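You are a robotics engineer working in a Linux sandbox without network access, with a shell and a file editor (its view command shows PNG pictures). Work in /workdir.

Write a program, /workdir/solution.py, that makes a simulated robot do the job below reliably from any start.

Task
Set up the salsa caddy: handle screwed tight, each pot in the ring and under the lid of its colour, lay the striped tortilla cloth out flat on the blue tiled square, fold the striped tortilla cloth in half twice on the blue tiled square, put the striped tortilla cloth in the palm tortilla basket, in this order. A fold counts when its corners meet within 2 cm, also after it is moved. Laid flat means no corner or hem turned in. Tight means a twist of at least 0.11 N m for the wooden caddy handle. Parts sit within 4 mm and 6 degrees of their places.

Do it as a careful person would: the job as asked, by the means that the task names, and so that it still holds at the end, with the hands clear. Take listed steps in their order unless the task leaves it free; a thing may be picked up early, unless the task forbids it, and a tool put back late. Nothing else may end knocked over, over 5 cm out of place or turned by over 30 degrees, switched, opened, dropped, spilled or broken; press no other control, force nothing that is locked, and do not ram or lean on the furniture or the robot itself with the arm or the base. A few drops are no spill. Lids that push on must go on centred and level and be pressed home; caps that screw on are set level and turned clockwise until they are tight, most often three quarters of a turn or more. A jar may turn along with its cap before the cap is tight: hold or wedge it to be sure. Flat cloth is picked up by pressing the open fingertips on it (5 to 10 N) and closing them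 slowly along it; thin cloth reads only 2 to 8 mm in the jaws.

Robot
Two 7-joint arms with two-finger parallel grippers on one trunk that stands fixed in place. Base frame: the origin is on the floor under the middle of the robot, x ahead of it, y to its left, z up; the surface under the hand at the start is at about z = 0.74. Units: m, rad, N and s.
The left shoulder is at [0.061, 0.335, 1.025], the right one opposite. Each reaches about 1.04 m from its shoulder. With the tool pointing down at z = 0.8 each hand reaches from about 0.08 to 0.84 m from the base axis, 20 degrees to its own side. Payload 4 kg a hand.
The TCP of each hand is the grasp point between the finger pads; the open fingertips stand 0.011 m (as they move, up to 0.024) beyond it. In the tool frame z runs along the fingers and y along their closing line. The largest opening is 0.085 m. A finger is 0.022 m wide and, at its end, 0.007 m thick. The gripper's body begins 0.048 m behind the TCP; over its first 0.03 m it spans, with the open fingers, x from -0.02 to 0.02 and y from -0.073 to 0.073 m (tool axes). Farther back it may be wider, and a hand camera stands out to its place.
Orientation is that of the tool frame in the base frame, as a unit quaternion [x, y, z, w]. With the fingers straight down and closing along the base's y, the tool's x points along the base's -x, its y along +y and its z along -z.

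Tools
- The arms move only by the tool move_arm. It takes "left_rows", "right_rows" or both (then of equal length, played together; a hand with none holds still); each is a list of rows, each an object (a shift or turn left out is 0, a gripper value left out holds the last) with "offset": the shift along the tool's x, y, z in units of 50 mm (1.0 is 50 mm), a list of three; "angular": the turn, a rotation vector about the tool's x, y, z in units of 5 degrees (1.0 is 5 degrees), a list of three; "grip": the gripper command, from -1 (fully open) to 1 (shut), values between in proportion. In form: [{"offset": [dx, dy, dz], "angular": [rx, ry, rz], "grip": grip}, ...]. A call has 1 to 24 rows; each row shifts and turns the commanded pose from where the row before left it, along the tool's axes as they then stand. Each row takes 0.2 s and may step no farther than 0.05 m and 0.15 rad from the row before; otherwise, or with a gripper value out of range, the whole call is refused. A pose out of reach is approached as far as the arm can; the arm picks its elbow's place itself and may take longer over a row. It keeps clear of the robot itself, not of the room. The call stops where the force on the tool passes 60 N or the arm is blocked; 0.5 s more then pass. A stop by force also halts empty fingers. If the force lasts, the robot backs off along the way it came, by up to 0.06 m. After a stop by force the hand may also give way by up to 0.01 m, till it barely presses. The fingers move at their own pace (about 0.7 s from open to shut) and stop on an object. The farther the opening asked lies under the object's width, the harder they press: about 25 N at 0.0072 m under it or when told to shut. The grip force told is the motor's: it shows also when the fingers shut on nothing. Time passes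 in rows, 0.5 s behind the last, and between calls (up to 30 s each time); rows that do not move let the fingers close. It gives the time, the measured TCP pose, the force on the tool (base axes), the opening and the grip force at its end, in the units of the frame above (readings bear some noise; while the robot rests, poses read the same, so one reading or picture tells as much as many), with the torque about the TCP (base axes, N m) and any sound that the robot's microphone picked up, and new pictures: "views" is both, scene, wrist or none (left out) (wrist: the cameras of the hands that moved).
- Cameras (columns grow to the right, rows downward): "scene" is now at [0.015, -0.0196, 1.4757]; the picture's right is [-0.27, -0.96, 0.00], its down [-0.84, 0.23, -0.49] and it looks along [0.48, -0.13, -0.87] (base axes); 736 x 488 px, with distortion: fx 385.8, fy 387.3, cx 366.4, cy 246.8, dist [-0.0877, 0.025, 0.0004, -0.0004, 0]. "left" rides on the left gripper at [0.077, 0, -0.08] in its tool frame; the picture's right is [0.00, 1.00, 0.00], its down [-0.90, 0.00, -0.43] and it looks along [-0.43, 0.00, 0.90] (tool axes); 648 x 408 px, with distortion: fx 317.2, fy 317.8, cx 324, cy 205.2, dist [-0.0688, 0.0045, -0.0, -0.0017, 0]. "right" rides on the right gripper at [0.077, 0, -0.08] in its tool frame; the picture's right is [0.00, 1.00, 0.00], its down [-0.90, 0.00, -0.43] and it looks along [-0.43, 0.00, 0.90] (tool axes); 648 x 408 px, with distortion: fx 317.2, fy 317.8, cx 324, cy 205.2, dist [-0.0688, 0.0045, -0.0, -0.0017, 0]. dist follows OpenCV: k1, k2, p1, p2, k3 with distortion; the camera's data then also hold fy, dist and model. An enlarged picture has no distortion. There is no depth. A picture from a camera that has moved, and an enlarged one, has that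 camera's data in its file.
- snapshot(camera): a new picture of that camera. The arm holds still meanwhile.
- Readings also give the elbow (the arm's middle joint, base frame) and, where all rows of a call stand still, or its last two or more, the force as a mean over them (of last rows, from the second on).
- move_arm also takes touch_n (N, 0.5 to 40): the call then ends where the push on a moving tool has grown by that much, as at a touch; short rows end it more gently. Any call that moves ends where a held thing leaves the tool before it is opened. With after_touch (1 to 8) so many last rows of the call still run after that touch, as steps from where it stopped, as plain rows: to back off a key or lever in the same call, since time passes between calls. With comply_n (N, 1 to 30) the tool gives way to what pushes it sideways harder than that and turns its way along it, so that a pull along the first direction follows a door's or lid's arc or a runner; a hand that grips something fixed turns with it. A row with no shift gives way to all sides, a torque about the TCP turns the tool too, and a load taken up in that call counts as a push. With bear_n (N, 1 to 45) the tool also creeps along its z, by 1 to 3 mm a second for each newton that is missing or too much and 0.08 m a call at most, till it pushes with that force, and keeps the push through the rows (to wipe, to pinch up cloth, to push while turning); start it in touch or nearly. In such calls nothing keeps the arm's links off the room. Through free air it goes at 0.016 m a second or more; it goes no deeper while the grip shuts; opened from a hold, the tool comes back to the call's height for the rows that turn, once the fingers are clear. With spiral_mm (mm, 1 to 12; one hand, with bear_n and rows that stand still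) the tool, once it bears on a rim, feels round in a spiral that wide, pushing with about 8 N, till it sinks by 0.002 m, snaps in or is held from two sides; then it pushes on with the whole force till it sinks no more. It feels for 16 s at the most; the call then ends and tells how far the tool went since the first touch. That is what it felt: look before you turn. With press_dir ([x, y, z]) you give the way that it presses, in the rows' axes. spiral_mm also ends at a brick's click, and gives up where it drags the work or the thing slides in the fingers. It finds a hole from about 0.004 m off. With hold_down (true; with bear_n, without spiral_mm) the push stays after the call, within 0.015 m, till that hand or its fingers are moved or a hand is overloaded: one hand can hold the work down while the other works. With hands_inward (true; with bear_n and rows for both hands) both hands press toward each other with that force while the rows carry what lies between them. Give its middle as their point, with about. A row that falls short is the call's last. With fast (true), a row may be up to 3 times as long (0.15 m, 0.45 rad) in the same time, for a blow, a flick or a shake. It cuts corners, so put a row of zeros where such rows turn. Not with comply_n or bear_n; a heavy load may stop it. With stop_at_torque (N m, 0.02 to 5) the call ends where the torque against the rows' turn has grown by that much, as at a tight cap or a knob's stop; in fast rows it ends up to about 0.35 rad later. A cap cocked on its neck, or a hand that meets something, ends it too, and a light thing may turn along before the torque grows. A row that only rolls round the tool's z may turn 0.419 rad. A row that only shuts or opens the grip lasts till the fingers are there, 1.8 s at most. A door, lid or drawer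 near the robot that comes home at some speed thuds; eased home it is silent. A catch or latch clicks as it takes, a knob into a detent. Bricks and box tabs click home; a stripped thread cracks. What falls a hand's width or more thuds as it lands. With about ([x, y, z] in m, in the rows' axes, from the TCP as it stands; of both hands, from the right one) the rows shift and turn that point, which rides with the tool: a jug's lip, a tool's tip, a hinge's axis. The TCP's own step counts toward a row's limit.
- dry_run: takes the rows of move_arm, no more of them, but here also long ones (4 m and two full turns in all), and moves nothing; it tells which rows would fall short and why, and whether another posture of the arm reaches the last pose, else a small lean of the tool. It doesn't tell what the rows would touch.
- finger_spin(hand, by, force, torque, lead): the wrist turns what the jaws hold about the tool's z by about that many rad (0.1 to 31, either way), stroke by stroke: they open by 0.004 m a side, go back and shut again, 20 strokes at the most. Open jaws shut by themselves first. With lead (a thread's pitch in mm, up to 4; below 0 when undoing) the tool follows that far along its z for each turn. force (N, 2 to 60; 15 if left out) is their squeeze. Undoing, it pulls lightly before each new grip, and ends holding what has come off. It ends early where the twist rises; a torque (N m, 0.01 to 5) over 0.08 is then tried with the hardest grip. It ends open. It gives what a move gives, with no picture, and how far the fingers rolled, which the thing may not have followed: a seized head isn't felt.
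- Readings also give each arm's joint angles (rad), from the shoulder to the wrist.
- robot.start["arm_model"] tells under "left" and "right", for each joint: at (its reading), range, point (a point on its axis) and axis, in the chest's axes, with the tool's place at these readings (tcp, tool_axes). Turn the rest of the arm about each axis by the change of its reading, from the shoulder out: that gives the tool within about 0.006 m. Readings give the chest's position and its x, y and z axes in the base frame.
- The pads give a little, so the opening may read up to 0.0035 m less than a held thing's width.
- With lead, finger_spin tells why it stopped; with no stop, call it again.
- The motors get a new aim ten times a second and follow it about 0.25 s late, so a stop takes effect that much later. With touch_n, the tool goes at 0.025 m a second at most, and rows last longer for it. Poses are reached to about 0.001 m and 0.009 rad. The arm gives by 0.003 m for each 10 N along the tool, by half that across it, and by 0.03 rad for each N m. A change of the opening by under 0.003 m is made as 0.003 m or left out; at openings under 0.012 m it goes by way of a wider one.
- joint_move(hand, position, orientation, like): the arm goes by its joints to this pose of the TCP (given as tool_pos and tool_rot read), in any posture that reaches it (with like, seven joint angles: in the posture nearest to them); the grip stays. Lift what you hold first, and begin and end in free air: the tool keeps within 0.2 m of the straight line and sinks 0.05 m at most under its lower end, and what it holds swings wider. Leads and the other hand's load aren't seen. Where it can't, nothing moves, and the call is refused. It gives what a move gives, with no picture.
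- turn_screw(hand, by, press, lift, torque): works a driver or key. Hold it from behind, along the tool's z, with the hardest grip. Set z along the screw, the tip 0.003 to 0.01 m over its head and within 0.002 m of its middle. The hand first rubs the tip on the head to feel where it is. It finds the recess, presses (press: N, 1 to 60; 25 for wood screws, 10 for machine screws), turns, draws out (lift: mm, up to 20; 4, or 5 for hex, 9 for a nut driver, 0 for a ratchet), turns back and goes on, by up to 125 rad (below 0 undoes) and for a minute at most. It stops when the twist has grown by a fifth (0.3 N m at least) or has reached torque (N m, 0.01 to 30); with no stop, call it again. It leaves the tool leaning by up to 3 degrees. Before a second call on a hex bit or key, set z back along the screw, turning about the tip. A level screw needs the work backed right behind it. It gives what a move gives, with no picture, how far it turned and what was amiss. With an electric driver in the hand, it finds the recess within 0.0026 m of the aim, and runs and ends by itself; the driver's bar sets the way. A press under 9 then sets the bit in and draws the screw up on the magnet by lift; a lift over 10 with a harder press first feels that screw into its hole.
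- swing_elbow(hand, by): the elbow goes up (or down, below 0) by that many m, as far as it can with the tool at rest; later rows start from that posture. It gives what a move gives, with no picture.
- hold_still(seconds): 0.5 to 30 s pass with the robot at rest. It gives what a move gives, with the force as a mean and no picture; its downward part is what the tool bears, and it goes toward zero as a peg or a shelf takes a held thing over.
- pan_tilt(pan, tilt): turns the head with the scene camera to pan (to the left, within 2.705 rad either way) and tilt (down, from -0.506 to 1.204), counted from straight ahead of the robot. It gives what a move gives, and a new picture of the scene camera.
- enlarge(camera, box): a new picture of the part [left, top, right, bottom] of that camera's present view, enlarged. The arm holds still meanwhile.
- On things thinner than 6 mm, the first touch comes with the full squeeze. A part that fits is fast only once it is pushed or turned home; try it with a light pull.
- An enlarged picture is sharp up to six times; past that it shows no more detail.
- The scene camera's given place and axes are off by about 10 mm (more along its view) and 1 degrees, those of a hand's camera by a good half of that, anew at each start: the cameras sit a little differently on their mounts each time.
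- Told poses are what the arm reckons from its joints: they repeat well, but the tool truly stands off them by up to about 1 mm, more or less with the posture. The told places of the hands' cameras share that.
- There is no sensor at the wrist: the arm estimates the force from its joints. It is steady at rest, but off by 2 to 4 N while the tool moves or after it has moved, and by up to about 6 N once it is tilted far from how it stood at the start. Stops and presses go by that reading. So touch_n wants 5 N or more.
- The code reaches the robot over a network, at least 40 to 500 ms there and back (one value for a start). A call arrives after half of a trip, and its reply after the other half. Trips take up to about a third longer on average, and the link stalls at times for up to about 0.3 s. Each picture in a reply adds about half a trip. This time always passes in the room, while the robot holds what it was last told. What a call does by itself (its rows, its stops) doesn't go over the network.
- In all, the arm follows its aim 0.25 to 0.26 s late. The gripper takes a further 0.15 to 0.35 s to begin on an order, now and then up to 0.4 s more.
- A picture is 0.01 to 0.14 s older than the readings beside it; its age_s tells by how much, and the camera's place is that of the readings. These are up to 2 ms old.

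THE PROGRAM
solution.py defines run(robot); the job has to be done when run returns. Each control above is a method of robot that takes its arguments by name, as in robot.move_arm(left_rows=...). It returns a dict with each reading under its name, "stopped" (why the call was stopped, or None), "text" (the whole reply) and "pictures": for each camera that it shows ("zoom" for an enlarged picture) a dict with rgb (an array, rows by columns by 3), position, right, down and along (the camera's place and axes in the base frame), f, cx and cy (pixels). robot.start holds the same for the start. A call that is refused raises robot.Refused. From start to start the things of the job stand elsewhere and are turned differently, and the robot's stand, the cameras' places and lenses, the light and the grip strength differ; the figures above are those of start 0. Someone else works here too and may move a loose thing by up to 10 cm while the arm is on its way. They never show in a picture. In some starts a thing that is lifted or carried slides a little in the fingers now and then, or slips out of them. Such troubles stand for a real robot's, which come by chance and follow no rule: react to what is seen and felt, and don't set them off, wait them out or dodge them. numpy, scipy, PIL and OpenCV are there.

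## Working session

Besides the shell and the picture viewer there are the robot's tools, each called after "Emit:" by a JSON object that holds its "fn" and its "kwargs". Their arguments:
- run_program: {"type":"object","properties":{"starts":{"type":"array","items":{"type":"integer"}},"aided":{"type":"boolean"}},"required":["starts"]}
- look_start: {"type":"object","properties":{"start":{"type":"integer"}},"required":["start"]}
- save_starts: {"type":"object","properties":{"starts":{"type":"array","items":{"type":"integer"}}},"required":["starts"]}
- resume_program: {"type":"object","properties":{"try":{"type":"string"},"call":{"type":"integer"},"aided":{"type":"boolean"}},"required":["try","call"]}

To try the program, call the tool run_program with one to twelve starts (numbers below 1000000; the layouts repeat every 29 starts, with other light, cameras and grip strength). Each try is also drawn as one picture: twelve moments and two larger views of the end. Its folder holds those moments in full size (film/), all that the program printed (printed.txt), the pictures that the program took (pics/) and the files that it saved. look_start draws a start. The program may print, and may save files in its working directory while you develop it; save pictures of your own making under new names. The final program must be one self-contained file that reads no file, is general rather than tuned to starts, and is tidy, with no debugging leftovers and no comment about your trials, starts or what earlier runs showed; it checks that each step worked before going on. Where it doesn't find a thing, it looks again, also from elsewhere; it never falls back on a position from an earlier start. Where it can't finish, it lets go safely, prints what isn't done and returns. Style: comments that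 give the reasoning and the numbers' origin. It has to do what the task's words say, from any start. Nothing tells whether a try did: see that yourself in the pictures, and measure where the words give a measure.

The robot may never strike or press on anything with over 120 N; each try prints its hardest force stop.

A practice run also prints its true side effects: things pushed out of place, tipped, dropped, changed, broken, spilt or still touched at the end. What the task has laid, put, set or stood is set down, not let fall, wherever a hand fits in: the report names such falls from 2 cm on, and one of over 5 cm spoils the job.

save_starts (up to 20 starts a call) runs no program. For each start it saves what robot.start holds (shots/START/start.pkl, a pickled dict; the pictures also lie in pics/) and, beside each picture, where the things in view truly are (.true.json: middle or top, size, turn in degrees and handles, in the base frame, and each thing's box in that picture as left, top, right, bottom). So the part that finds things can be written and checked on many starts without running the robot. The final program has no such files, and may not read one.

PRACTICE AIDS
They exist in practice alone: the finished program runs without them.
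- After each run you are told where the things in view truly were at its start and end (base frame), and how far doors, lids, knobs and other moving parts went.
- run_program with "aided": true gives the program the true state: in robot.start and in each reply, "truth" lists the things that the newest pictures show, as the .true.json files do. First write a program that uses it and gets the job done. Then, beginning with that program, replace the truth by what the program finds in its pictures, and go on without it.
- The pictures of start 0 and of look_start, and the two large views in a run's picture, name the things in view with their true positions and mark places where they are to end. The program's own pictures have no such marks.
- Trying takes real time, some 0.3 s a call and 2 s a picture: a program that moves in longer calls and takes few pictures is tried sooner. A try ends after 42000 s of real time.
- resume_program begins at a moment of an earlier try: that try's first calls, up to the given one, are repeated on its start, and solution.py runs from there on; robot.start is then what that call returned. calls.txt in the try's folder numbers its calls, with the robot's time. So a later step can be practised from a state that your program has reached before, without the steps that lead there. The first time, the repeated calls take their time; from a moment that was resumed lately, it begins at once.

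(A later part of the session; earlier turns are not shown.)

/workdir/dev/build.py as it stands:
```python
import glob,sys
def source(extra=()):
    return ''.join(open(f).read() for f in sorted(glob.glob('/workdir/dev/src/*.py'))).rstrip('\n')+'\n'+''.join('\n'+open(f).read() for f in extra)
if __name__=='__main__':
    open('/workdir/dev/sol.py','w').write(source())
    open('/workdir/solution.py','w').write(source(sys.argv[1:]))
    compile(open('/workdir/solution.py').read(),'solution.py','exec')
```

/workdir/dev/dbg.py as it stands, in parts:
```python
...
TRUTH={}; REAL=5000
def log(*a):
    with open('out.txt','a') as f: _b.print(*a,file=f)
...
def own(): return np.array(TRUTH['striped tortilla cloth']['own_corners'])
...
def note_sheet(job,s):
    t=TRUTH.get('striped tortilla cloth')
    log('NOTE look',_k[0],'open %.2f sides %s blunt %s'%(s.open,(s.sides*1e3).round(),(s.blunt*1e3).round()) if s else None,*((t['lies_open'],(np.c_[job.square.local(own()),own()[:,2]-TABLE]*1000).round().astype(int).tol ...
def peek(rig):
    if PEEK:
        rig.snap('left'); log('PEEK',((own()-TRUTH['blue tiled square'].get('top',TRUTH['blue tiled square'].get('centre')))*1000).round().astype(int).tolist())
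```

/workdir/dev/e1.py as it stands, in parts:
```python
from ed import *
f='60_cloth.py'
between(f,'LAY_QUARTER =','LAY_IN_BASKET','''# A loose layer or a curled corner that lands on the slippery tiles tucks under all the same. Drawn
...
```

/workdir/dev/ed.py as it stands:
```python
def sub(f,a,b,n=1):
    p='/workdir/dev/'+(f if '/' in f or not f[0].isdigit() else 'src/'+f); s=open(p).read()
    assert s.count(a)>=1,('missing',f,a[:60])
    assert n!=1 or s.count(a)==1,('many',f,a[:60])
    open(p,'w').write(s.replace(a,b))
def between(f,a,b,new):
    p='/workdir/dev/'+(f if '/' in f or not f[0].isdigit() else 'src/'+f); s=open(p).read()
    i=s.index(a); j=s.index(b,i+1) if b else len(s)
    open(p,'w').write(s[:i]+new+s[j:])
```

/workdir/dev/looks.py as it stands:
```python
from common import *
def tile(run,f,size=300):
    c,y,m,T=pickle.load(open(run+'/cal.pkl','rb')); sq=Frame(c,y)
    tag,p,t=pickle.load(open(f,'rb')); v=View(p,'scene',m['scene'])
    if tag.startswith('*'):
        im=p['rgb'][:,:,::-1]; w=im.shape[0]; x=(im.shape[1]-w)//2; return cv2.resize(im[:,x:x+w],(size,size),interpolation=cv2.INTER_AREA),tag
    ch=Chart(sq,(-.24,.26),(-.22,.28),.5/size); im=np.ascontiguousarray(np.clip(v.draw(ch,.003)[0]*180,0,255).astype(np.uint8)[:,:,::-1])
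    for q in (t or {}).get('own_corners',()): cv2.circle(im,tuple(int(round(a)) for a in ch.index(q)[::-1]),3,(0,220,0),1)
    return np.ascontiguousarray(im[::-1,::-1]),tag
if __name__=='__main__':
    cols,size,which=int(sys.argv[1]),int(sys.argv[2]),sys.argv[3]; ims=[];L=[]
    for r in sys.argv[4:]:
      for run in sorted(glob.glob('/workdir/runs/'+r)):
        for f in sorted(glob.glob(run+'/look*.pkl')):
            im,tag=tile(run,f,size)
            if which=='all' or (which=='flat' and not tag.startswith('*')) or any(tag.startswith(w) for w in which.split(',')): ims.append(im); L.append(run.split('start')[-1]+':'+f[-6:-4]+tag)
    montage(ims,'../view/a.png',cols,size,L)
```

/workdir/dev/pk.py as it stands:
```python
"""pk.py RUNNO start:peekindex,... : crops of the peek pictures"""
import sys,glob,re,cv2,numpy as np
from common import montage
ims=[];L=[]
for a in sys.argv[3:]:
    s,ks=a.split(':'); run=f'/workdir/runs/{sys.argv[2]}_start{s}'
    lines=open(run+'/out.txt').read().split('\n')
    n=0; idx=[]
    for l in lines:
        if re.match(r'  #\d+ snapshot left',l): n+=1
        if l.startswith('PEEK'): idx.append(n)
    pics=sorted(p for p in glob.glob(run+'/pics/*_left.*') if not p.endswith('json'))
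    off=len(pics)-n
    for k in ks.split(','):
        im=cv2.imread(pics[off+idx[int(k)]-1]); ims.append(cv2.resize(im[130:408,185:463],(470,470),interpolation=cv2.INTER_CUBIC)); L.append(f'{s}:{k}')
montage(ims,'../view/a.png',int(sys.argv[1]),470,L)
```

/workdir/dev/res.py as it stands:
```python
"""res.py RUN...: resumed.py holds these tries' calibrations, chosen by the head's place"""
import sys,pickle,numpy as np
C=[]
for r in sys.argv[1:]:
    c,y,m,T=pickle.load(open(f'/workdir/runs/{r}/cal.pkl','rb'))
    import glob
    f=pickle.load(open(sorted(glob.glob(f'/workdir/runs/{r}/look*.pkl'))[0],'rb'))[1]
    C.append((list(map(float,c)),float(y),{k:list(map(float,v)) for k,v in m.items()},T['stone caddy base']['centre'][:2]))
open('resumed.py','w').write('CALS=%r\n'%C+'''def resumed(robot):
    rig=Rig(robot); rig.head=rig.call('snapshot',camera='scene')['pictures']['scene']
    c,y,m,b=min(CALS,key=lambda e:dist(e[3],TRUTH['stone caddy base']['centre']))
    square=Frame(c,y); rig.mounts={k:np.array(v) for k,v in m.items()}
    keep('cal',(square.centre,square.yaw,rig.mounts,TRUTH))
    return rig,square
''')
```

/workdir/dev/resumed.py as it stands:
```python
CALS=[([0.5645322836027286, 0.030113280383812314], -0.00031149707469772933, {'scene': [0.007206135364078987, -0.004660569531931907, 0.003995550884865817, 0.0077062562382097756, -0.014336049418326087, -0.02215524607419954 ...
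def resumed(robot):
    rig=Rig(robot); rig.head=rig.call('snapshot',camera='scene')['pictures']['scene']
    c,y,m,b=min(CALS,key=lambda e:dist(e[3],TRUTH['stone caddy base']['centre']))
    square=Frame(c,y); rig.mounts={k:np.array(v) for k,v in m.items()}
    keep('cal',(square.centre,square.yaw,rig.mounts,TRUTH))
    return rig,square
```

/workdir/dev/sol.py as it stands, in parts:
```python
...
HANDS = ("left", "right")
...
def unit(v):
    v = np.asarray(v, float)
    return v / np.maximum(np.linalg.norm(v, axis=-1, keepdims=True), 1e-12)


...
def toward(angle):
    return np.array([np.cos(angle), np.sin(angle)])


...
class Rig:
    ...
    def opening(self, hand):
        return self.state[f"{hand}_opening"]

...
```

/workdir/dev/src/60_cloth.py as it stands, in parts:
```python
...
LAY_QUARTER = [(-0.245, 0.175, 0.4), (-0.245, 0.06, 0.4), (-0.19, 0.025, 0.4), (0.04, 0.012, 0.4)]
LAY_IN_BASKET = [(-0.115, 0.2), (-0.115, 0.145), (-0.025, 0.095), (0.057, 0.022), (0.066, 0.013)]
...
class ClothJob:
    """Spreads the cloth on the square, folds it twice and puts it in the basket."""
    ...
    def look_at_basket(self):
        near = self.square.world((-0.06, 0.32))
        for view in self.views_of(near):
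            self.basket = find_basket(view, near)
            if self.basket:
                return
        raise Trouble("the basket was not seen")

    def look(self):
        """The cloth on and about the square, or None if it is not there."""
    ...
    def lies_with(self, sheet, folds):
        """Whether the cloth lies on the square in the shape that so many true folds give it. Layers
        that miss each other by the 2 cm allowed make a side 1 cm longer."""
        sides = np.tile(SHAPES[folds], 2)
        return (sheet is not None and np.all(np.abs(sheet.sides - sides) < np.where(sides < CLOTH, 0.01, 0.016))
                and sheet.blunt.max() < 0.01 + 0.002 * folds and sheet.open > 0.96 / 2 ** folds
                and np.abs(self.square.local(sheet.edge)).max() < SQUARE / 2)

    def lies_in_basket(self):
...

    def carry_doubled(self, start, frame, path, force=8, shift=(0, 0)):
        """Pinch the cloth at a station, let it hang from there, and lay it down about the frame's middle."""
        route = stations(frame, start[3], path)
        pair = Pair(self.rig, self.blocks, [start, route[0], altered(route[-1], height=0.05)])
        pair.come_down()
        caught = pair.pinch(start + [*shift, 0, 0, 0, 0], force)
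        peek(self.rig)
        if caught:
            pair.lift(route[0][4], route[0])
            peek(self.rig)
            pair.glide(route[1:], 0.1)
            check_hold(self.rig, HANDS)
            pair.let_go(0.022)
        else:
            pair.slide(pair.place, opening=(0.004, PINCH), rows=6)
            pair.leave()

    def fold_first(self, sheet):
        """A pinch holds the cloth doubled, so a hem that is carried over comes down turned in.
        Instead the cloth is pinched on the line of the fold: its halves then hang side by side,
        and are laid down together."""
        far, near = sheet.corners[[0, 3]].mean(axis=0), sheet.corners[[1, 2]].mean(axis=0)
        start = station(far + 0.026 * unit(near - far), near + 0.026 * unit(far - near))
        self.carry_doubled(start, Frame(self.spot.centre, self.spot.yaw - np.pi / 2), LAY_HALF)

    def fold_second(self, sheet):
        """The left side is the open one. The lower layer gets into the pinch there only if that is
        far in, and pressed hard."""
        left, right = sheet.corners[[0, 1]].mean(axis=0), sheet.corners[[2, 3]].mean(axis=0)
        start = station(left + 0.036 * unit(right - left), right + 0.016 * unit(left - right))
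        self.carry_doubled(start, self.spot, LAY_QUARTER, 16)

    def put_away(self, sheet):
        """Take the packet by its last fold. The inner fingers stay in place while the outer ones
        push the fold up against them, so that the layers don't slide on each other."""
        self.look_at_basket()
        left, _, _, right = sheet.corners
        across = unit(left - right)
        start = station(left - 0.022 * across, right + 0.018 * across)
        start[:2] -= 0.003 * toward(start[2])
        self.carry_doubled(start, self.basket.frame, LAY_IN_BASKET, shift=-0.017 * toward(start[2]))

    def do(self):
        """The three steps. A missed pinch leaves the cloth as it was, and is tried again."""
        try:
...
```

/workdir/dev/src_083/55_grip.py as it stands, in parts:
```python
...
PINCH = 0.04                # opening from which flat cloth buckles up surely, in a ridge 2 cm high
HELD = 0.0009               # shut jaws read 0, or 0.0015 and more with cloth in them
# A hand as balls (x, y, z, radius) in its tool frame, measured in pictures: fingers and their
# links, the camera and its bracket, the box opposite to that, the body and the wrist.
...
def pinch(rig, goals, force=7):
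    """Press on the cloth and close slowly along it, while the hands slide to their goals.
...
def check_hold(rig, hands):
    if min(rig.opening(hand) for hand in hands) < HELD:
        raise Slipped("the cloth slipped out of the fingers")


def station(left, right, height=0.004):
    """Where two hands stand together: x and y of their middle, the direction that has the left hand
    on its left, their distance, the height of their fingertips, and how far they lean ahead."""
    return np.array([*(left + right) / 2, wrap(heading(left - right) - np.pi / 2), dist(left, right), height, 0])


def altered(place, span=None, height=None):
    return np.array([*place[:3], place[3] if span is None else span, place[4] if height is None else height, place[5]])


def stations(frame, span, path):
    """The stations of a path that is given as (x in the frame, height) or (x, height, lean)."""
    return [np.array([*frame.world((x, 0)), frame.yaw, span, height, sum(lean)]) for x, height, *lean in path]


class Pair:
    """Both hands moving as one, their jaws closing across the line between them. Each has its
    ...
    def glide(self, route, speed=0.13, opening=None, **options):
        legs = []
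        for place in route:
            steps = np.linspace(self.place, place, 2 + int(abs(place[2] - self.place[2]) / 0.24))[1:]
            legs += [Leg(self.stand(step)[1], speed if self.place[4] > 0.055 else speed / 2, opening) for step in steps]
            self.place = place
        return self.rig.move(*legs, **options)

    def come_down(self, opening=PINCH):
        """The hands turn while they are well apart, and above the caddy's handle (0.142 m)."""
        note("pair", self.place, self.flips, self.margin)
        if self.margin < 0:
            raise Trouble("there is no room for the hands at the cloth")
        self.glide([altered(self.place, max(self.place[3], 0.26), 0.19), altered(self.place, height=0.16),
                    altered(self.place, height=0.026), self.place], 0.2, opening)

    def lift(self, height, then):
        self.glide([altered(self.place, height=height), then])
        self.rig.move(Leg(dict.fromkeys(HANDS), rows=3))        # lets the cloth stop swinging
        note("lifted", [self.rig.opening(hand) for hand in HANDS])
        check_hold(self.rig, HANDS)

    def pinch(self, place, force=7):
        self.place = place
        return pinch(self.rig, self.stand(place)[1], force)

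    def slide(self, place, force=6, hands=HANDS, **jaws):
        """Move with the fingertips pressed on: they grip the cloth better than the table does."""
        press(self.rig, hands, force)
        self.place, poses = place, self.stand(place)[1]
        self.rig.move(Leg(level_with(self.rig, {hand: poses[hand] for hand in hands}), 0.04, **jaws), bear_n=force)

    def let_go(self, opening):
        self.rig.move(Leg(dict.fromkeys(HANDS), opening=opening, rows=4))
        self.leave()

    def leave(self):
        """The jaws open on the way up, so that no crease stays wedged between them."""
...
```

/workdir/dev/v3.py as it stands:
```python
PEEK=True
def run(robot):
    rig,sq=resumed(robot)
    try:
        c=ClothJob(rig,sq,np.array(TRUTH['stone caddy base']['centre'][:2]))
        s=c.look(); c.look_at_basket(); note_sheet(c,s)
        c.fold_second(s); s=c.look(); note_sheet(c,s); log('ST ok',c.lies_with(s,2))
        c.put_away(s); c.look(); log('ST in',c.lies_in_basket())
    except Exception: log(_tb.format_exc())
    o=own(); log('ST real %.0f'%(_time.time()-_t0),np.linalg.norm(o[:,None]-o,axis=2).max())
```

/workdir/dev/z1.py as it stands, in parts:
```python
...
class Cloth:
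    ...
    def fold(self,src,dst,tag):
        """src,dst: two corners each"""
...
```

Emit:
{"fn": "resume_program", "kwargs": {"try": "079_start185", "call": 419, "aided": true}}

```text
start 185: the program ran to its end; ended at 1228 s after 53 calls; force stops 0; side effects: none; picture: runs/084_start185/film.png
truly, at the start (base frame, m): stone caddy base middle [0.689, -0.319, 0.756], turned -80.0 degrees; red salsa pot middle [0.468, -0.051, 0.761], turned -46.0 degrees; red pot lid middle [0.52, -0.365, 0.763], turned -87.0 degrees; green salsa pot middle [0.515, -0.289, 0.769], turned -90.0 degrees; green pot lid middle [0.435, -0.367, 0.763], turned -90.0 degrees; white cream pot middle [0.442, -0.469, 0.769], turned -15.0 degrees; white pot lid middle [0.43, -0.187, 0.763], turned -113.0 degrees; wooden caddy handle middle [0.505, -0.445, 0.81], turned -90.0 degrees; striped tortilla cloth middle [0.776, 0.362, 0.756], its own corners [[0.89, 0.332, 0.741], [0.832, 0.399, 0.746], [0.713, 0.331, 0.741], [0.824, 0.343, 0.762]], 19% lying open; blue tiled square top [0.565, 0.03, 0.74], turned 90.0 degrees; tortilla basket top [0.5, 0.353, 0.745], turned -93.0 degrees; purple prep board middle [0.475, -0.325, 0.744], turned -90.0 degrees; palm tortilla basket middle [0.5, 0.353, 0.76], turned -93.0 degrees
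truly, at the end (base frame, m): stone caddy base middle [0.689, -0.319, 0.756], turned -80.0 degrees; red salsa pot middle [0.752, -0.308, 0.779], turned -73.0 degrees; red pot lid middle [0.752, -0.308, 0.809], turned -78.0 degrees; green salsa pot middle [0.648, -0.27, 0.779], turned -91.0 degrees; green pot lid middle [0.649, -0.27, 0.809], turned -81.0 degrees; white cream pot middle [0.667, -0.378, 0.779], turned 3.0 degrees; white pot lid middle [0.666, -0.378, 0.809], turned -135.0 degrees; wooden caddy handle middle [0.689, -0.319, 0.82], turned -75.0 degrees; striped tortilla cloth middle [0.565, 0.031, 0.742], its own corners [[0.712, 0.181, 0.741], [0.709, -0.114, 0.742], [0.418, -0.118, 0.741], [0.417, 0.172, 0.741]], 99% lying open; blue tiled square top [0.565, 0.03, 0.74], turned 90.0 degrees; tortilla basket top [0.5, 0.353, 0.745], turned -93.0 degrees; palm tortilla basket middle [0.5, 0.353, 0.76], turned -93.0 degrees; purple prep board middle [0.475, -0.325, 0.744], turned -90.0 degrees
```

```bash
cd /workdir/dev; grep -E "^(NOTE|PRINT|Trace)" ../runs/084_start185/out.txt | grep -v basket| cut -c1-200; python3 lk.py 4 420 084 185:1-4
```

```text
NOTE board [(array([-0.092, -0.353]), array([0.078, 0.147]))] -0.0135
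NOTE look 1 open 0.97 sides [290. 283. 288. 295.] blunt [14.  1. 11.  2.] 0.97 [[150, -150, 2], [-128, -132, 1], [-147, 140, 1], [134, 134, 1]]
NOTE hold 1.4726 [[0.11550002504993515, -0.11649999737553805], [0.11549999284881972, 0.11150000634452892]] 1.0 0.015
NOTE pair [ 0.68    0.0276 -0.0003  0.228   0.004   0.    ] (0, 0) 0.015
NOTE pinch [0.0021, 0.0016] [39.7, 39.3]
NOTE lifted [0.0021, 0.0016]
NOTE look 2 open 0.98 sides [293. 285. 289. 296.] blunt [14.  2.  7.  3.] 0.98 [[145, -146, 1], [-146, -137, 1], [-153, 145, 1], [128, 138, 0]]
NOTE act S1:16
NOTE pair [0.4269 0.032  0.0136 0.2913 0.004  0.    ] (0, 0) 0.015
NOTE look 3 open 0.98 sides [293. 291. 289. 293.] blunt [13.  2.  6.  3.] 0.98 [[143, -146, 1], [-145, -146, 1], [-153, 148, 1], [128, 138, 0]]
NOTE hold 1.4409 [[-0.11400000200210805, -0.11500000197859539], [0.10799999141878153, -0.11350000280767113]] 1.0 0.0147
NOTE pair [ 0.5615 -0.0841 -1.5644  0.222   0.004   0.    ] (0, 3.141592653589793) 0.0147
NOTE pinch [0.0021, 0.0021] [30.3, 39.9]
NOTE lifted [0.0021, 0.0021]
NOTE look 4 open 0.99 sides [293. 289. 290. 294.] blunt [3. 5. 3. 6.] 0.99 [[147, 151, 1], [145, -144, 2], [-146, -148, 1], [-148, 142, 1]]
```

View /workdir/view/a.png

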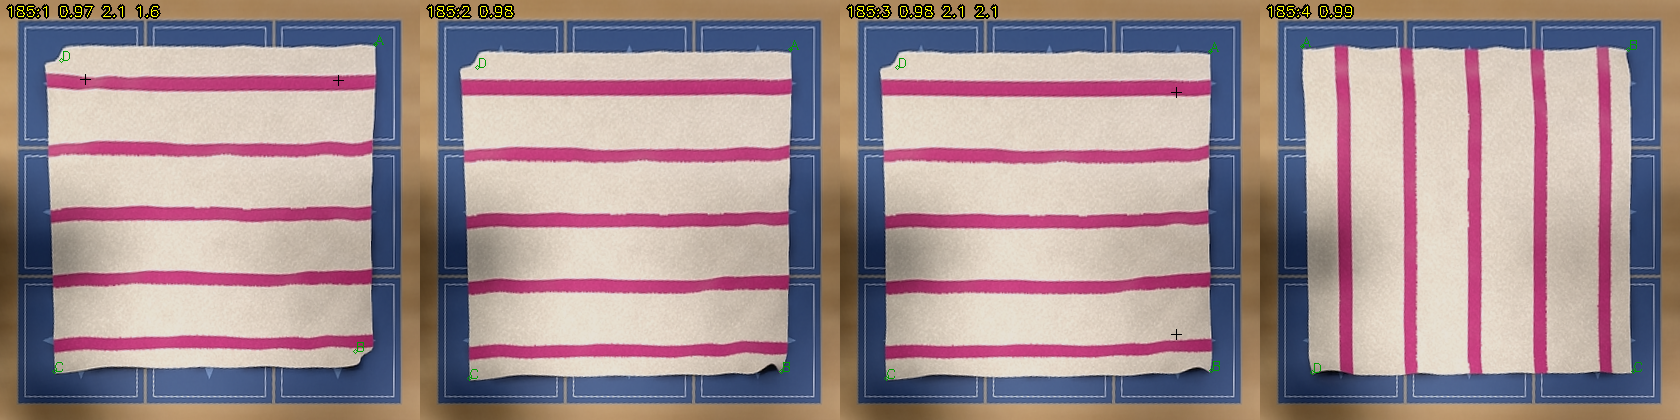

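```bash
cd /workdir/dev; python3 fv.py 1 10 '066*' '072*' '073*' '079*' | cut -c10-; python3 res.py 073_start132 073_start130; python3 build.py dbg.py resumed.py v3.py
```

```text
100 7 gap  6 open 0.499 [294. 145. 294. 147.] [4. 4. 5. 1.]
110 12 gap  6 open 0.500 [297. 145. 293. 145.] [5. 4. 4. 1.]
87 15 gap 24 open 0.499 [301. 147. 294. 143.] [15.  2.  5.  4.]
87 21 gap 43 open 0.508 [299. 146. 304. 145.] [10.  3.  7.  6.]
90 10 gap  5 open 0.496 [295. 143. 294. 146.] [2. 4. 4. 0.]
91 6 gap 23 open 0.494 [305. 138. 297. 148.] [ 3. 18.  1.  6.]
91 9 gap  7 open 0.500 [295. 147. 296. 143.] [4. 5. 4. 2.]
91 19 gap 10 open 0.503 [295. 147. 295. 145.] [5. 4. 5. 1.]
93 12 gap 15 open 0.504 [296. 146. 294. 146.] [3. 2. 4. 3.]
93 22 gap 13 open 0.503 [296. 147. 294. 145.] [4. 4. 4. 1.]
97 10 gap 13 open 0.501 [294. 144. 298. 146.] [3. 5. 3. 2.]
99 7 gap  5 open 0.496 [297. 144. 291. 144.] [5. 4. 3. 4.]
123 7 gap 24 open 0.493 [292. 146. 293. 144.] [5. 4. 4. 0.]
124 8 gap 15 open 0.503 [302. 142. 300. 144.] [ 2. 11.  4.  7.]
125 6 gap  9 open 0.501 [294. 145. 298. 146.] [5. 6. 5. 0.]
130 6 gap 12 open 0.489 [295. 146. 299. 139.] [ 4.  5.  5. 10.]
132 7 gap 11 open 0.503 [297. 145. 297. 146.] [1. 7. 4. 2.]
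140 9 gap 13 open 0.498 [293. 145. 294. 146.] [7. 3. 4. 3.]
161 7 gap 78 open 0.500 [284. 147. 296. 145.] [ 3.  7. 10.  2.]
169 11 gap  8 open 0.506 [297. 145. 299. 148.] [3. 6. 9. 3.]
174 13 gap 29 open 0.508 [297. 141. 295. 153.] [6. 3. 2. 1.]
175 12 gap 19 open 0.504 [301. 146. 296. 145.] [ 1. 11. 10.  0.]
178 9 gap 24 open 0.500 [296. 143. 293. 149.] [5. 6. 4. 1.]
178 17 gap 32 open 0.513 [308. 140. 298. 152.] [17.  4.  5.  1.]
179 9 gap 15 open 0.504 [294. 146. 301. 143.] [7. 5. 3. 1.]
179 22 gap 30 open 0.495 [307. 146. 293. 139.] [ 5. 14.  4. 10.]
180 6 gap 31 open 0.509 [302. 144. 291. 151.] [10.  5.  4.  3.]
180 17 gap 27 open 0.495 [299. 145. 284. 147.] [10.  4.  5.  4.]
181 8 gap 34 open 0.514 [308. 144. 293. 152.] [16.  4.  5.  1.]
181 15 gap 30 open 0.504 [314. 144. 302. 140.] [15. 15. 14.  9.]
181 18 gap 16 open 0.502 [297. 147. 293. 147.] [12.  4.  4.  1.]
183 11 gap  7 open 0.499 [295. 145. 293. 145.] [1. 3. 5. 1.]
184 11 gap 14 open 0.501 [298. 144. 296. 146.] [ 4. 10.  4.  1.]
184 22 gap 14 open 0.499 [295. 145. 291. 147.] [2. 2. 5. 3.]
```

Emit:
{"fn": "resume_program", "kwargs": {"try": "073_start130", "call": 113, "aided": true}}

```text
start 130: the program ran to its end; ended at 358 s after 43 calls; force stops 0; side effects: none; picture: runs/085_start130/film.png
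truly, at the start (base frame, m): stone caddy base middle [0.559, -0.22, 0.756], turned -84.0 degrees; red salsa pot middle [0.363, -0.186, 0.769], turned 141.0 degrees; red pot lid middle [0.283, -0.288, 0.763], turned -88.0 degrees; green salsa pot middle [0.275, -0.47, 0.769], turned 65.0 degrees; green pot lid middle [0.285, -0.366, 0.763], turned -88.0 degrees; white cream pot middle [0.365, -0.363, 0.769], turned -88.0 degrees; white pot lid middle [0.28, -0.21, 0.763], turned -88.0 degrees; wooden caddy handle middle [0.357, -0.442, 0.81], turned -88.0 degrees; striped tortilla cloth middle [0.605, 0.383, 0.756], its own corners [[0.729, 0.35, 0.766], [0.675, 0.429, 0.743], [0.564, 0.349, 0.747], [0.629, 0.351, 0.747]], 24% lying open; blue tiled square top [0.415, 0.03, 0.74], turned 90.0 degrees; tortilla basket top [0.34, 0.361, 0.745], turned -88.0 degrees; palm tortilla basket middle [0.34, 0.361, 0.76], turned -88.0 degrees; caddy leaflet middle [0.821, -0.075, 0.873], turned -90.0 degrees; purple prep board middle [0.324, -0.322, 0.744], turned -88.0 degrees
truly, at the end (base frame, m): stone caddy base middle [0.559, -0.22, 0.756], turned -84.0 degrees; red salsa pot middle [0.363, -0.186, 0.769], turned 141.0 degrees; red pot lid middle [0.283, -0.288, 0.763], turned -88.0 degrees; green salsa pot middle [0.275, -0.47, 0.769], turned 65.0 degrees; green pot lid middle [0.285, -0.366, 0.763], turned -88.0 degrees; white cream pot middle [0.365, -0.363, 0.769], turned -88.0 degrees; white pot lid middle [0.28, -0.21, 0.763], turned -88.0 degrees; wooden caddy handle middle [0.357, -0.442, 0.81], turned -88.0 degrees; striped tortilla cloth middle [0.337, 0.349, 0.751], its own corners [[0.27, 0.425, 0.746], [0.261, 0.352, 0.746], [0.241, 0.367, 0.746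], [0.273, 0.425, 0.747]], 29% lying open; blue tiled square top [0.415, 0.03, 0.74], turned 90.0 degrees; tortilla basket top [0.34, 0.361, 0.745], turned -88.0 degrees; palm tortilla basket middle [0.34, 0.361, 0.76], turned -88.0 degrees; purple prep board middle [0.324, -0.322, 0.744], turned -88.0 degrees
```

View /workdir/view/a.png

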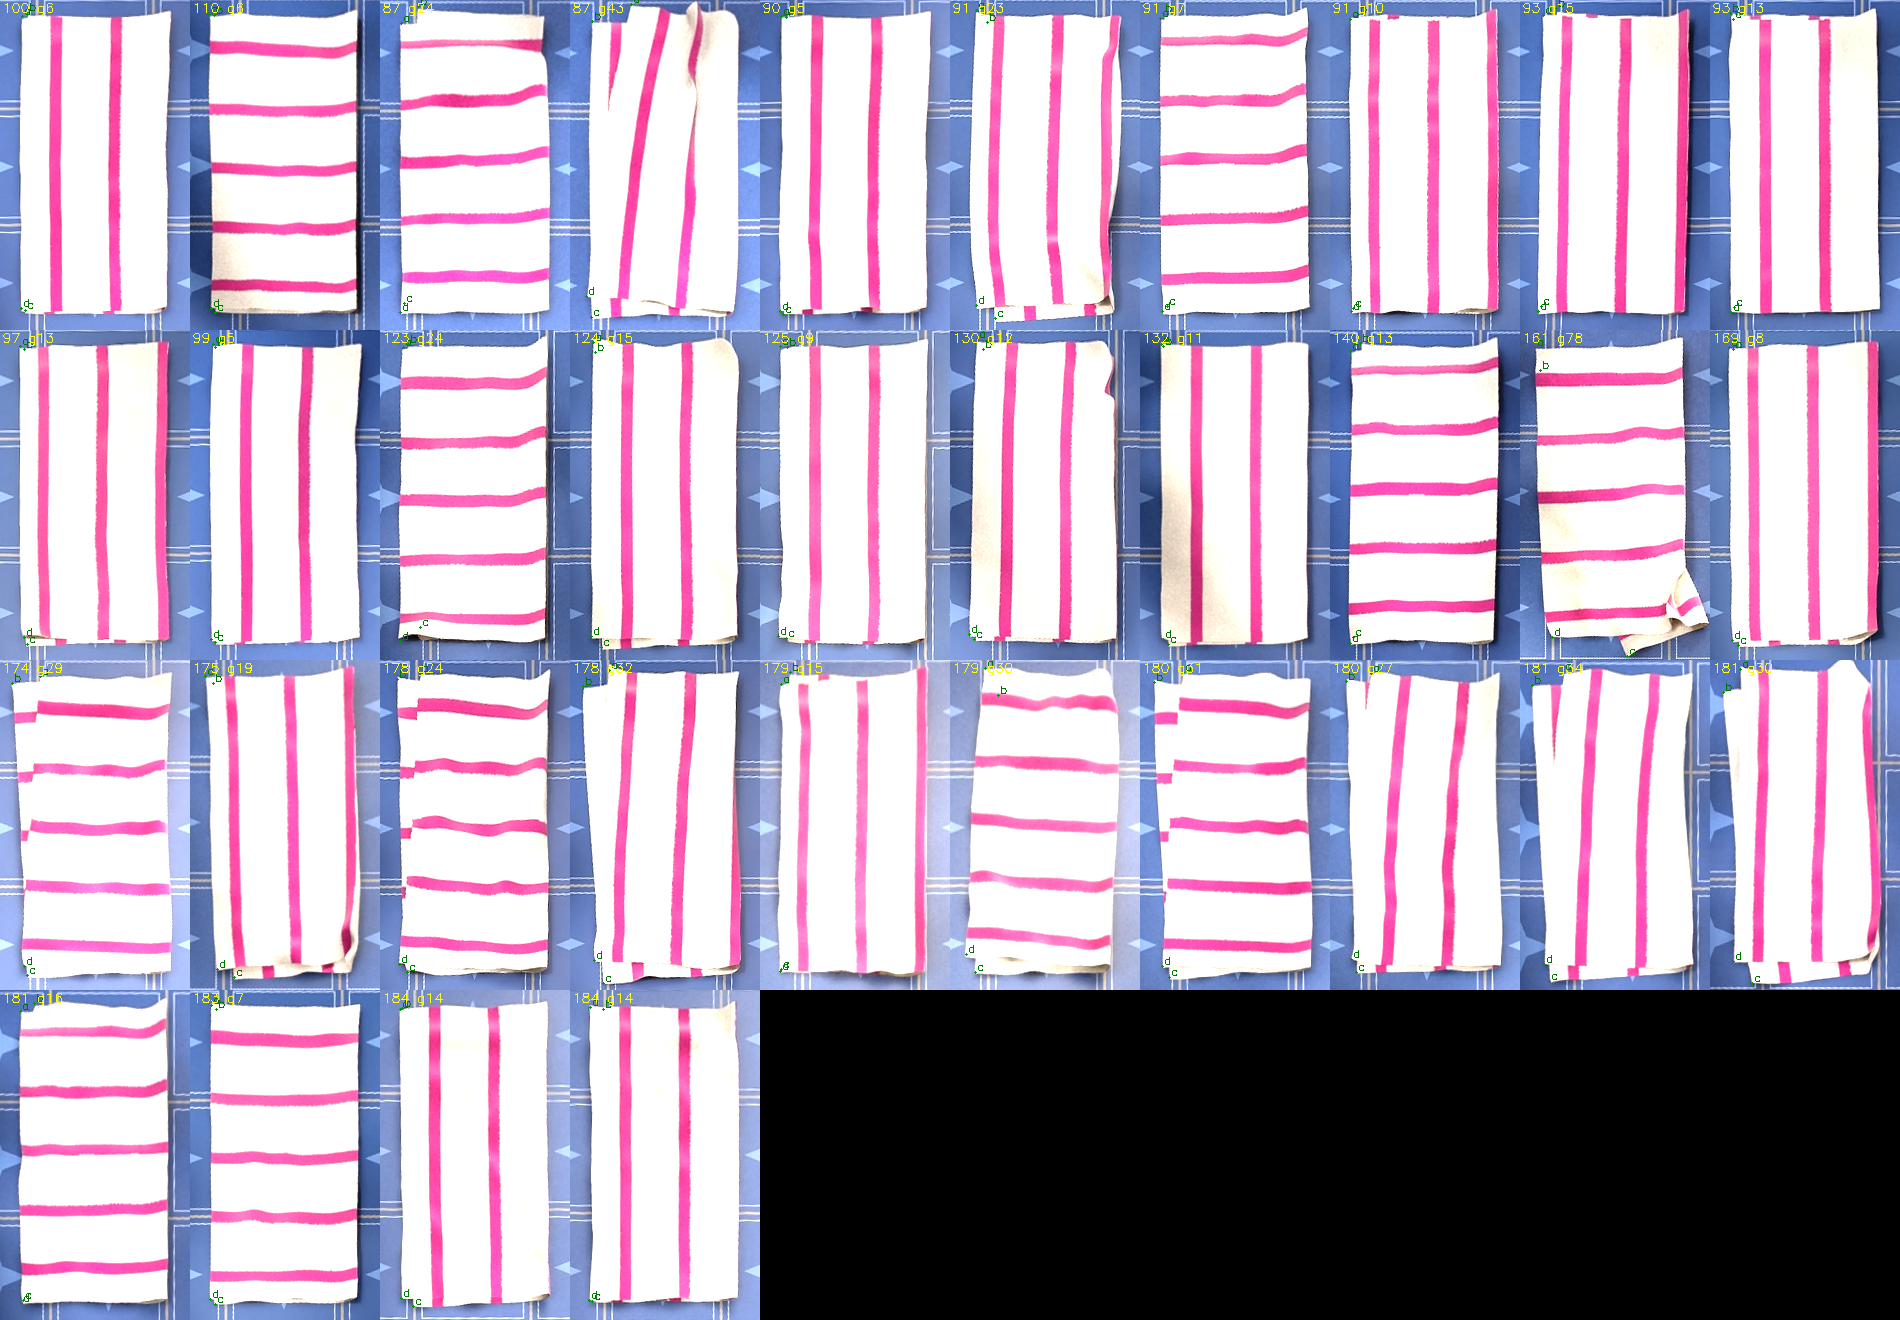

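```bash
cd /workdir/dev; grep -E "^(NOTE|PRINT|Trace|PEEK|ST)" ../runs/085_start130/out.txt | grep -v basket| cut -c1-200; grep -A4 "NOTE lifted" ../runs/085_start130/out.txt | head -5 | cut -c1-330; python3 pk.py 4 085 130:0,1; cp ../view/a.png ../view/b.png;  python3 lk.py 2 470 085 130:1-2; python3 -c "
import cv2,numpy as np
a=cv2.imread('../view/a.png');b=cv2.imread('../view/b.png');cv2.imwrite('../view/a.png',np.hstack([b[:470,:940],a[:470]]))"
```

```text
NOTE board [(array([-0.0801, -0.3554]), array([0.0647, 0.1479]))] 0.0399
NOTE look 1 open 0.49 sides [295. 146. 299. 139.] blunt [ 4.  5.  5. 10.] 0.48 [[155, 80, 1], [145, 74, 1], [-145, 83, 1], [-140, 88, 1]]
NOTE pair [ 0.4174  0.0337 -0.0108  0.0905  0.004   0.    ] (0, 0) 0.0135
NOTE pinch [0.0024, 0.0024] [15.3, 28.4]
PEEK [[134, 84, 2], [130, 74, 1], [-125, 88, 1], [-124, 88, 1]]
NOTE lifted [0.0024, 0.0024]
PEEK [[-228, 105, 40], [-234, 84, 30], [-253, 94, 32], [-255, 92, 41]]
NOTE look 2 open 0.26 sides [157. 151. 149. 144.] blunt [ 3.  9. 10.  3.] 0.26 [[-85, 104, 1], [-95, 90, 1], [-95, 97, 1], [-89, 98, 7]]
ST ok True
NOTE pair [ 0.4706  0.057  -0.013   0.1042  0.004   0.    ] (0, 0) 0.014
NOTE pinch [0.002, 0.0024] [24.7, 44.7]
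PEEK [[-83, 100, 1], [-93, 86, 1], [-93, 92, 1], [-87, 93, 6]]
NOTE lifted [0.002, 0.0024]
PEEK [[-179, 394, 62], [-160, 331, 32], [-161, 329, 30], [-206, 390, 65]]
NOTE look 4 open 0.29 sides [186. 166. 153. 148.] blunt [ 5. 36.  8.  5.] 0.29 [[-144, 395, 6], [-153, 322, 6], [-173, 337, 6], [-141, 395, 7]]
ST in False
ST real 1507 0.07398648525237567
NOTE lifted [0.0024, 0.0024]
  #14 snapshot left
PEEK [[-228, 105, 40], [-234, 84, 30], [-253, 94, 32], [-255, 92, 41]]
  #15 move_arm t=301.0 real=1248  l[24] p=[0.3675, 0.0962, 0.779] F=[1.3, -5.0, 2.3] Mz=-0.14 o=0.0024 g=14.1 q7=-1.433 e=[0.3318, 0.2131, 1.3241] r[24] p=[0.3664, -0.0053, 0.7781] F=[-0.1, 3.8, -2.3] Mz=-0.12 o=0.0024 g=27.5 q7=-2.002 e=[0.3631, -0.227, 1.2981]  
  #16 move_arm t=303.6 real=1271  l[10] p=[0.4625, 0.0958, 0.7746] F=[-2.1, -5.5, 1.0] Mz=-0.06 o=0.0024 g=15.1 q7=-1.517 e=[0.3702, 0.2062, 1.28] r[10] p=[0.4617, -0.0048, 0.7729] F=[-2.3, 2.4, -0.2] Mz=-0.21 o=0.0024 g=27.8 q7=-1.991 e=[0.398, -0.22, 1.25]  
```

View /workdir/view/a.png

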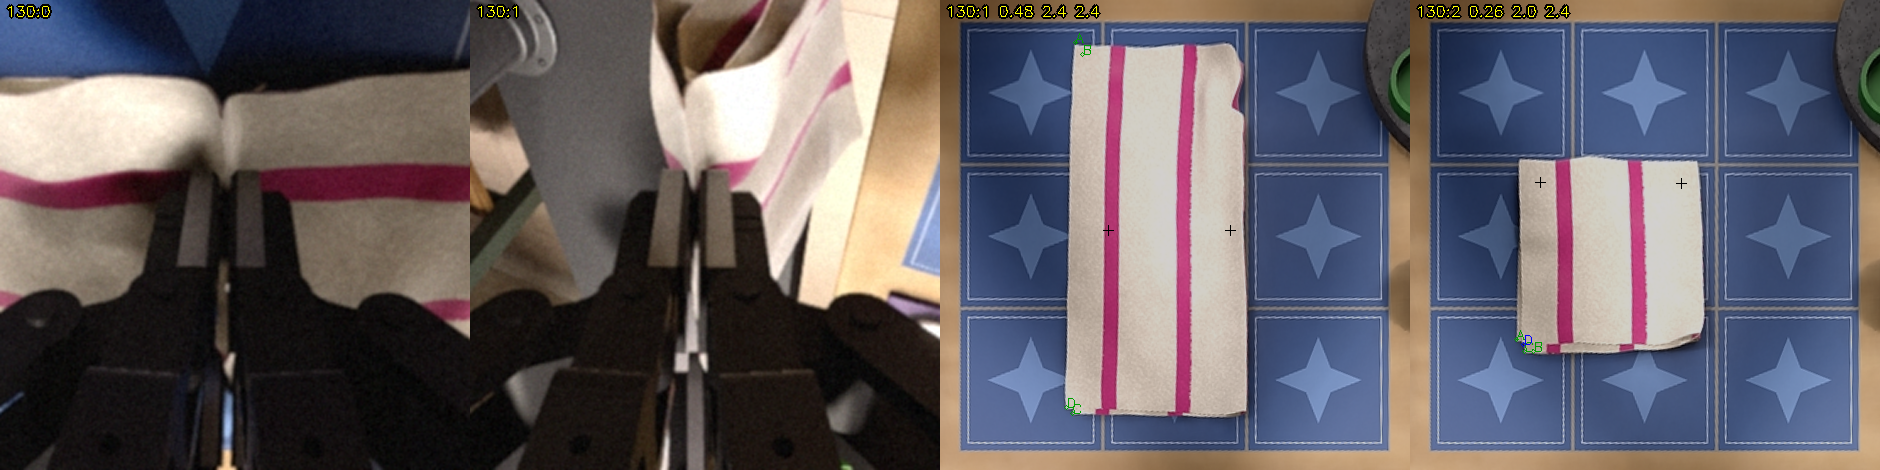

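```bash
cd /workdir/dev; python3 hang.py 3 '066*' '079*' | grep gap; cat > e2.py <<'E'
from ed import *
f='60_cloth.py'
between(f,'    def carry_doubled','    def fold_first','''    def carry_doubled(self, start, frame, path, force=8, opening=PINCH, shift=(0, 0), least=HELD):
        """Pinch the cloth at a station, let it hang from there, and lay it down about the frame's
        middle. If the left jaws read under `least`, the ridge is smoothed out again instead."""
        route = stations(frame, start[3] - 0.001, path)
        pair = Pair(self.rig, self.blocks, [start, route[0], altered(route[-1], height=0.05)])
        pair.come_down(opening)
        caught = pair.pinch(start + [*shift, 0, 0, 0, 0], force) and self.rig.opening("left") > least
        peek(self.rig)
        if caught:
            pair.lift(route[0][4], route[0])
            peek(self.rig)
            pair.glide(route[1:], 0.1)
            check_hold(self.rig, HANDS)
            pair.let_go(0.022)
        else:
            pair.slide(start, opening=(0.004, opening), rows=6)
            pair.leave()

''')
between(f,'    def put_away','    def do(','''    def put_away(self, sheet):
        """Take the packet by its last fold. The inner fingers stay in place while the outer ones
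        push the fold up against them, so that the layers don't slide on each other. They take
        0.032 m of it, since the inner layer's fold may lie 0.015 m short of the outer one's."""
        self.look_at_basket()
        left, _, _, right = sheet.corners
        across = unit(left - right)
        start = station(left - 0.028 * across, right + 0.018 * across)
        start[:2] -= 0.008 * toward(start[2])
        self.carry_doubled(start, self.basket.frame, LAY_IN_BASKET, 8, 0.048, -0.022 * toward(start[2]), DOUBLE)

''')
sub(f,'self.spot, LAY_QUARTER, 16)','self.spot, LAY_QUARTER, 16, least=DOUBLE)')
sub('55_grip.py','''# A hand as balls''','''DOUBLE = 0.0022             # a ridge of one layer reads 0.0015 to 0.0021, one of two layers more
# A hand as balls''')
E
python3 e2.py; cat > v4.py <<'E'
PEEK=True
def run(robot):
    rig,sq=resumed(robot)
    try:
        c=ClothJob(rig,sq,np.array(TRUTH['stone caddy base']['centre'][:2]))
        s=c.look(); c.look_at_basket(); note_sheet(c,s)
        c.fold_second(s); s=c.look(); note_sheet(c,s); log('ST ok',c.lies_with(s,2))
        cd=c.carry_doubled
        c.carry_doubled=lambda st,fr,pa,*a:cd(st,c.spot,LAY_QUARTER,*a)
        c.put_away(s); s=c.look(); note_sheet(c,s); log('ST ok',c.lies_with(s,2))
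        c.carry_doubled=cd
        c.put_away(s); log('ST in',c.lies_in_basket())
    except Exception: log(_tb.format_exc())
    o=own(); log('ST real %.0f'%(_time.time()-_t0),np.linalg.norm(o[:,None]-o,axis=2).max())
E
python3 build.py dbg.py resumed.py v4.py; cat > sh.sh <<'E'
# sh.sh RUNNO START peeks looks
grep -E "^(NOTE|PRINT|Trace|PEEK|ST|[A-Za-z]*Error)" ../runs/$1_start$2/out.txt | grep -v -E "basket|board|NOTE pair"| cut -c1-200; python3 pk.py 4 $1 $2:$3; cp ../view/a.png ../view/b.png;  python3 lk.py 4 470 $1 $2:$4; python3 -c "
import cv2,numpy as np
a=cv2.imread('../view/a.png');b=cv2.imread('../view/b.png');cv2.imwrite('../view/a.png',cv2.resize(np.vstack([b,a]),None,fx=.7,fy=.7,interpolation=cv2.INTER_AREA))"; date
E
```

```text
079_start181 look 20 peeks 8 gap 5 [[2.4, 2.4], [2.4, 2.4]]
```

Emit:
{"fn": "resume_program", "kwargs": {"try": "073_start130", "call": 113, "aided": true}}

```text
start 130: the program ran to its end; ended at 384 s after 55 calls; force stops 0; side effects: none; picture: runs/086_start130/film.png
truly, at the start (base frame, m): stone caddy base middle [0.559, -0.22, 0.756], turned -84.0 degrees; red salsa pot middle [0.363, -0.186, 0.769], turned 141.0 degrees; red pot lid middle [0.283, -0.288, 0.763], turned -88.0 degrees; green salsa pot middle [0.275, -0.47, 0.769], turned 65.0 degrees; green pot lid middle [0.285, -0.366, 0.763], turned -88.0 degrees; white cream pot middle [0.365, -0.363, 0.769], turned -88.0 degrees; white pot lid middle [0.28, -0.21, 0.763], turned -88.0 degrees; wooden caddy handle middle [0.357, -0.442, 0.81], turned -88.0 degrees; striped tortilla cloth middle [0.605, 0.383, 0.756], its own corners [[0.729, 0.35, 0.766], [0.675, 0.429, 0.743], [0.564, 0.349, 0.747], [0.629, 0.351, 0.747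]], 24% lying open; blue tiled square top [0.415, 0.03, 0.74], turned 90.0 degrees; tortilla basket top [0.34, 0.361, 0.745], turned -88.0 degrees; palm tortilla basket middle [0.34, 0.361, 0.76], turned -88.0 degrees; caddy leaflet middle [0.821, -0.075, 0.873], turned -90.0 degrees; purple prep board middle [0.324, -0.322, 0.744], turned -88.0 degrees
truly, at the end (base frame, m): stone caddy base middle [0.559, -0.22, 0.756], turned -84.0 degrees; red salsa pot middle [0.363, -0.186, 0.769], turned 141.0 degrees; red pot lid middle [0.283, -0.288, 0.763], turned -88.0 degrees; green salsa pot middle [0.275, -0.47, 0.769], turned 65.0 degrees; green pot lid middle [0.285, -0.366, 0.763], turned -88.0 degrees; white cream pot middle [0.365, -0.363, 0.769], turned -88.0 degrees; white pot lid middle [0.28, -0.21, 0.763], turned -88.0 degrees; wooden caddy handle middle [0.357, -0.442, 0.81], turned -88.0 degrees; striped tortilla cloth middle [0.326, 0.326, 0.763], its own corners [[0.42, 0.428, 0.746], [0.415, 0.419, 0.746], [0.224, 0.258, 0.756], [0.218, 0.292, 0.749]], 33% lying open; blue tiled square top [0.415, 0.03, 0.74], turned 90.0 degrees; tortilla basket top [0.34, 0.361, 0.745], turned -88.0 degrees; palm tortilla basket middle [0.34, 0.361, 0.76], turned -88.0 degrees; purple prep board middle [0.324, -0.322, 0.744], turned -88.0 degrees
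```

```bash
cd /workdir/dev; bash sh.sh 086 130 2,3,4,5 1-4
```

```text
NOTE look 1 open 0.49 sides [295. 146. 299. 139.] blunt [ 4.  6.  5. 10.] 0.48 [[155, 80, 1], [145, 74, 1], [-145, 83, 1], [-140, 88, 1]]
NOTE pinch [0.002, 0.0024] [22.6, 28.8]
PEEK [[135, 84, 1], [130, 75, 1], [-126, 87, 1], [-124, 88, 1]]
NOTE look 2 open 0.49 sides [288. 149. 291. 142.] blunt [4. 5. 6. 9.] 0.49 [[149, 81, 1], [144, 71, 1], [-142, 88, 1], [-140, 89, 1]]
ST ok False
NOTE pinch [0.0027, 0.0024] [27.4, 14.3]
PEEK [[119, 76, 5], [118, 71, 0], [-142, 88, 1], [-140, 89, 1]]
NOTE lifted [0.0027, 0.002]
PEEK [[-243, 82, 175], [-246, 77, 171], [-167, 95, 1], [-172, 93, 1]]
NOTE look 3 open 0.39 sides [218. 152. 239. 140.] blunt [4. 3. 7. 5.] 0.38 [[60, 80, 5], [60, 72, 1], [-160, 95, 1], [-161, 93, 2]]
ST ok False
NOTE pinch [0.0024, 0.0037] [44.9, 32.1]
PEEK [[32, 70, 3], [32, 60, 0], [-160, 95, 1], [-161, 93, 2]]
NOTE lifted [0.0024, 0.0024]
PEEK [[-196, 388, 195], [-196, 377, 193], [-199, 209, 8], [-216, 224, 7]]
NOTE look 4 open 0.48 sides [221. 235. 246. 171.] blunt [ 9.  1. 22. 12.] 0.33 [[6, 398, 6], [1, 389, 6], [-190, 228, 16], [-196, 262, 9]]
ST in False
ST real 626 0.25964591273501686
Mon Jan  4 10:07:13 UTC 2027Traceback (most recent call last):
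  File "/workdir/dev/pk.py", line 15, in <module>
    im=cv2.imread(pics[off+idx[int(k)]-1]); ims.append(cv2.resize(im[130:408,185:463],(470,470),interpolation=cv2.INTER_CUBIC)); L.append(f'{s}:{k}')
                           ~~~^^^^^^^^
IndexError: list index out of range
```

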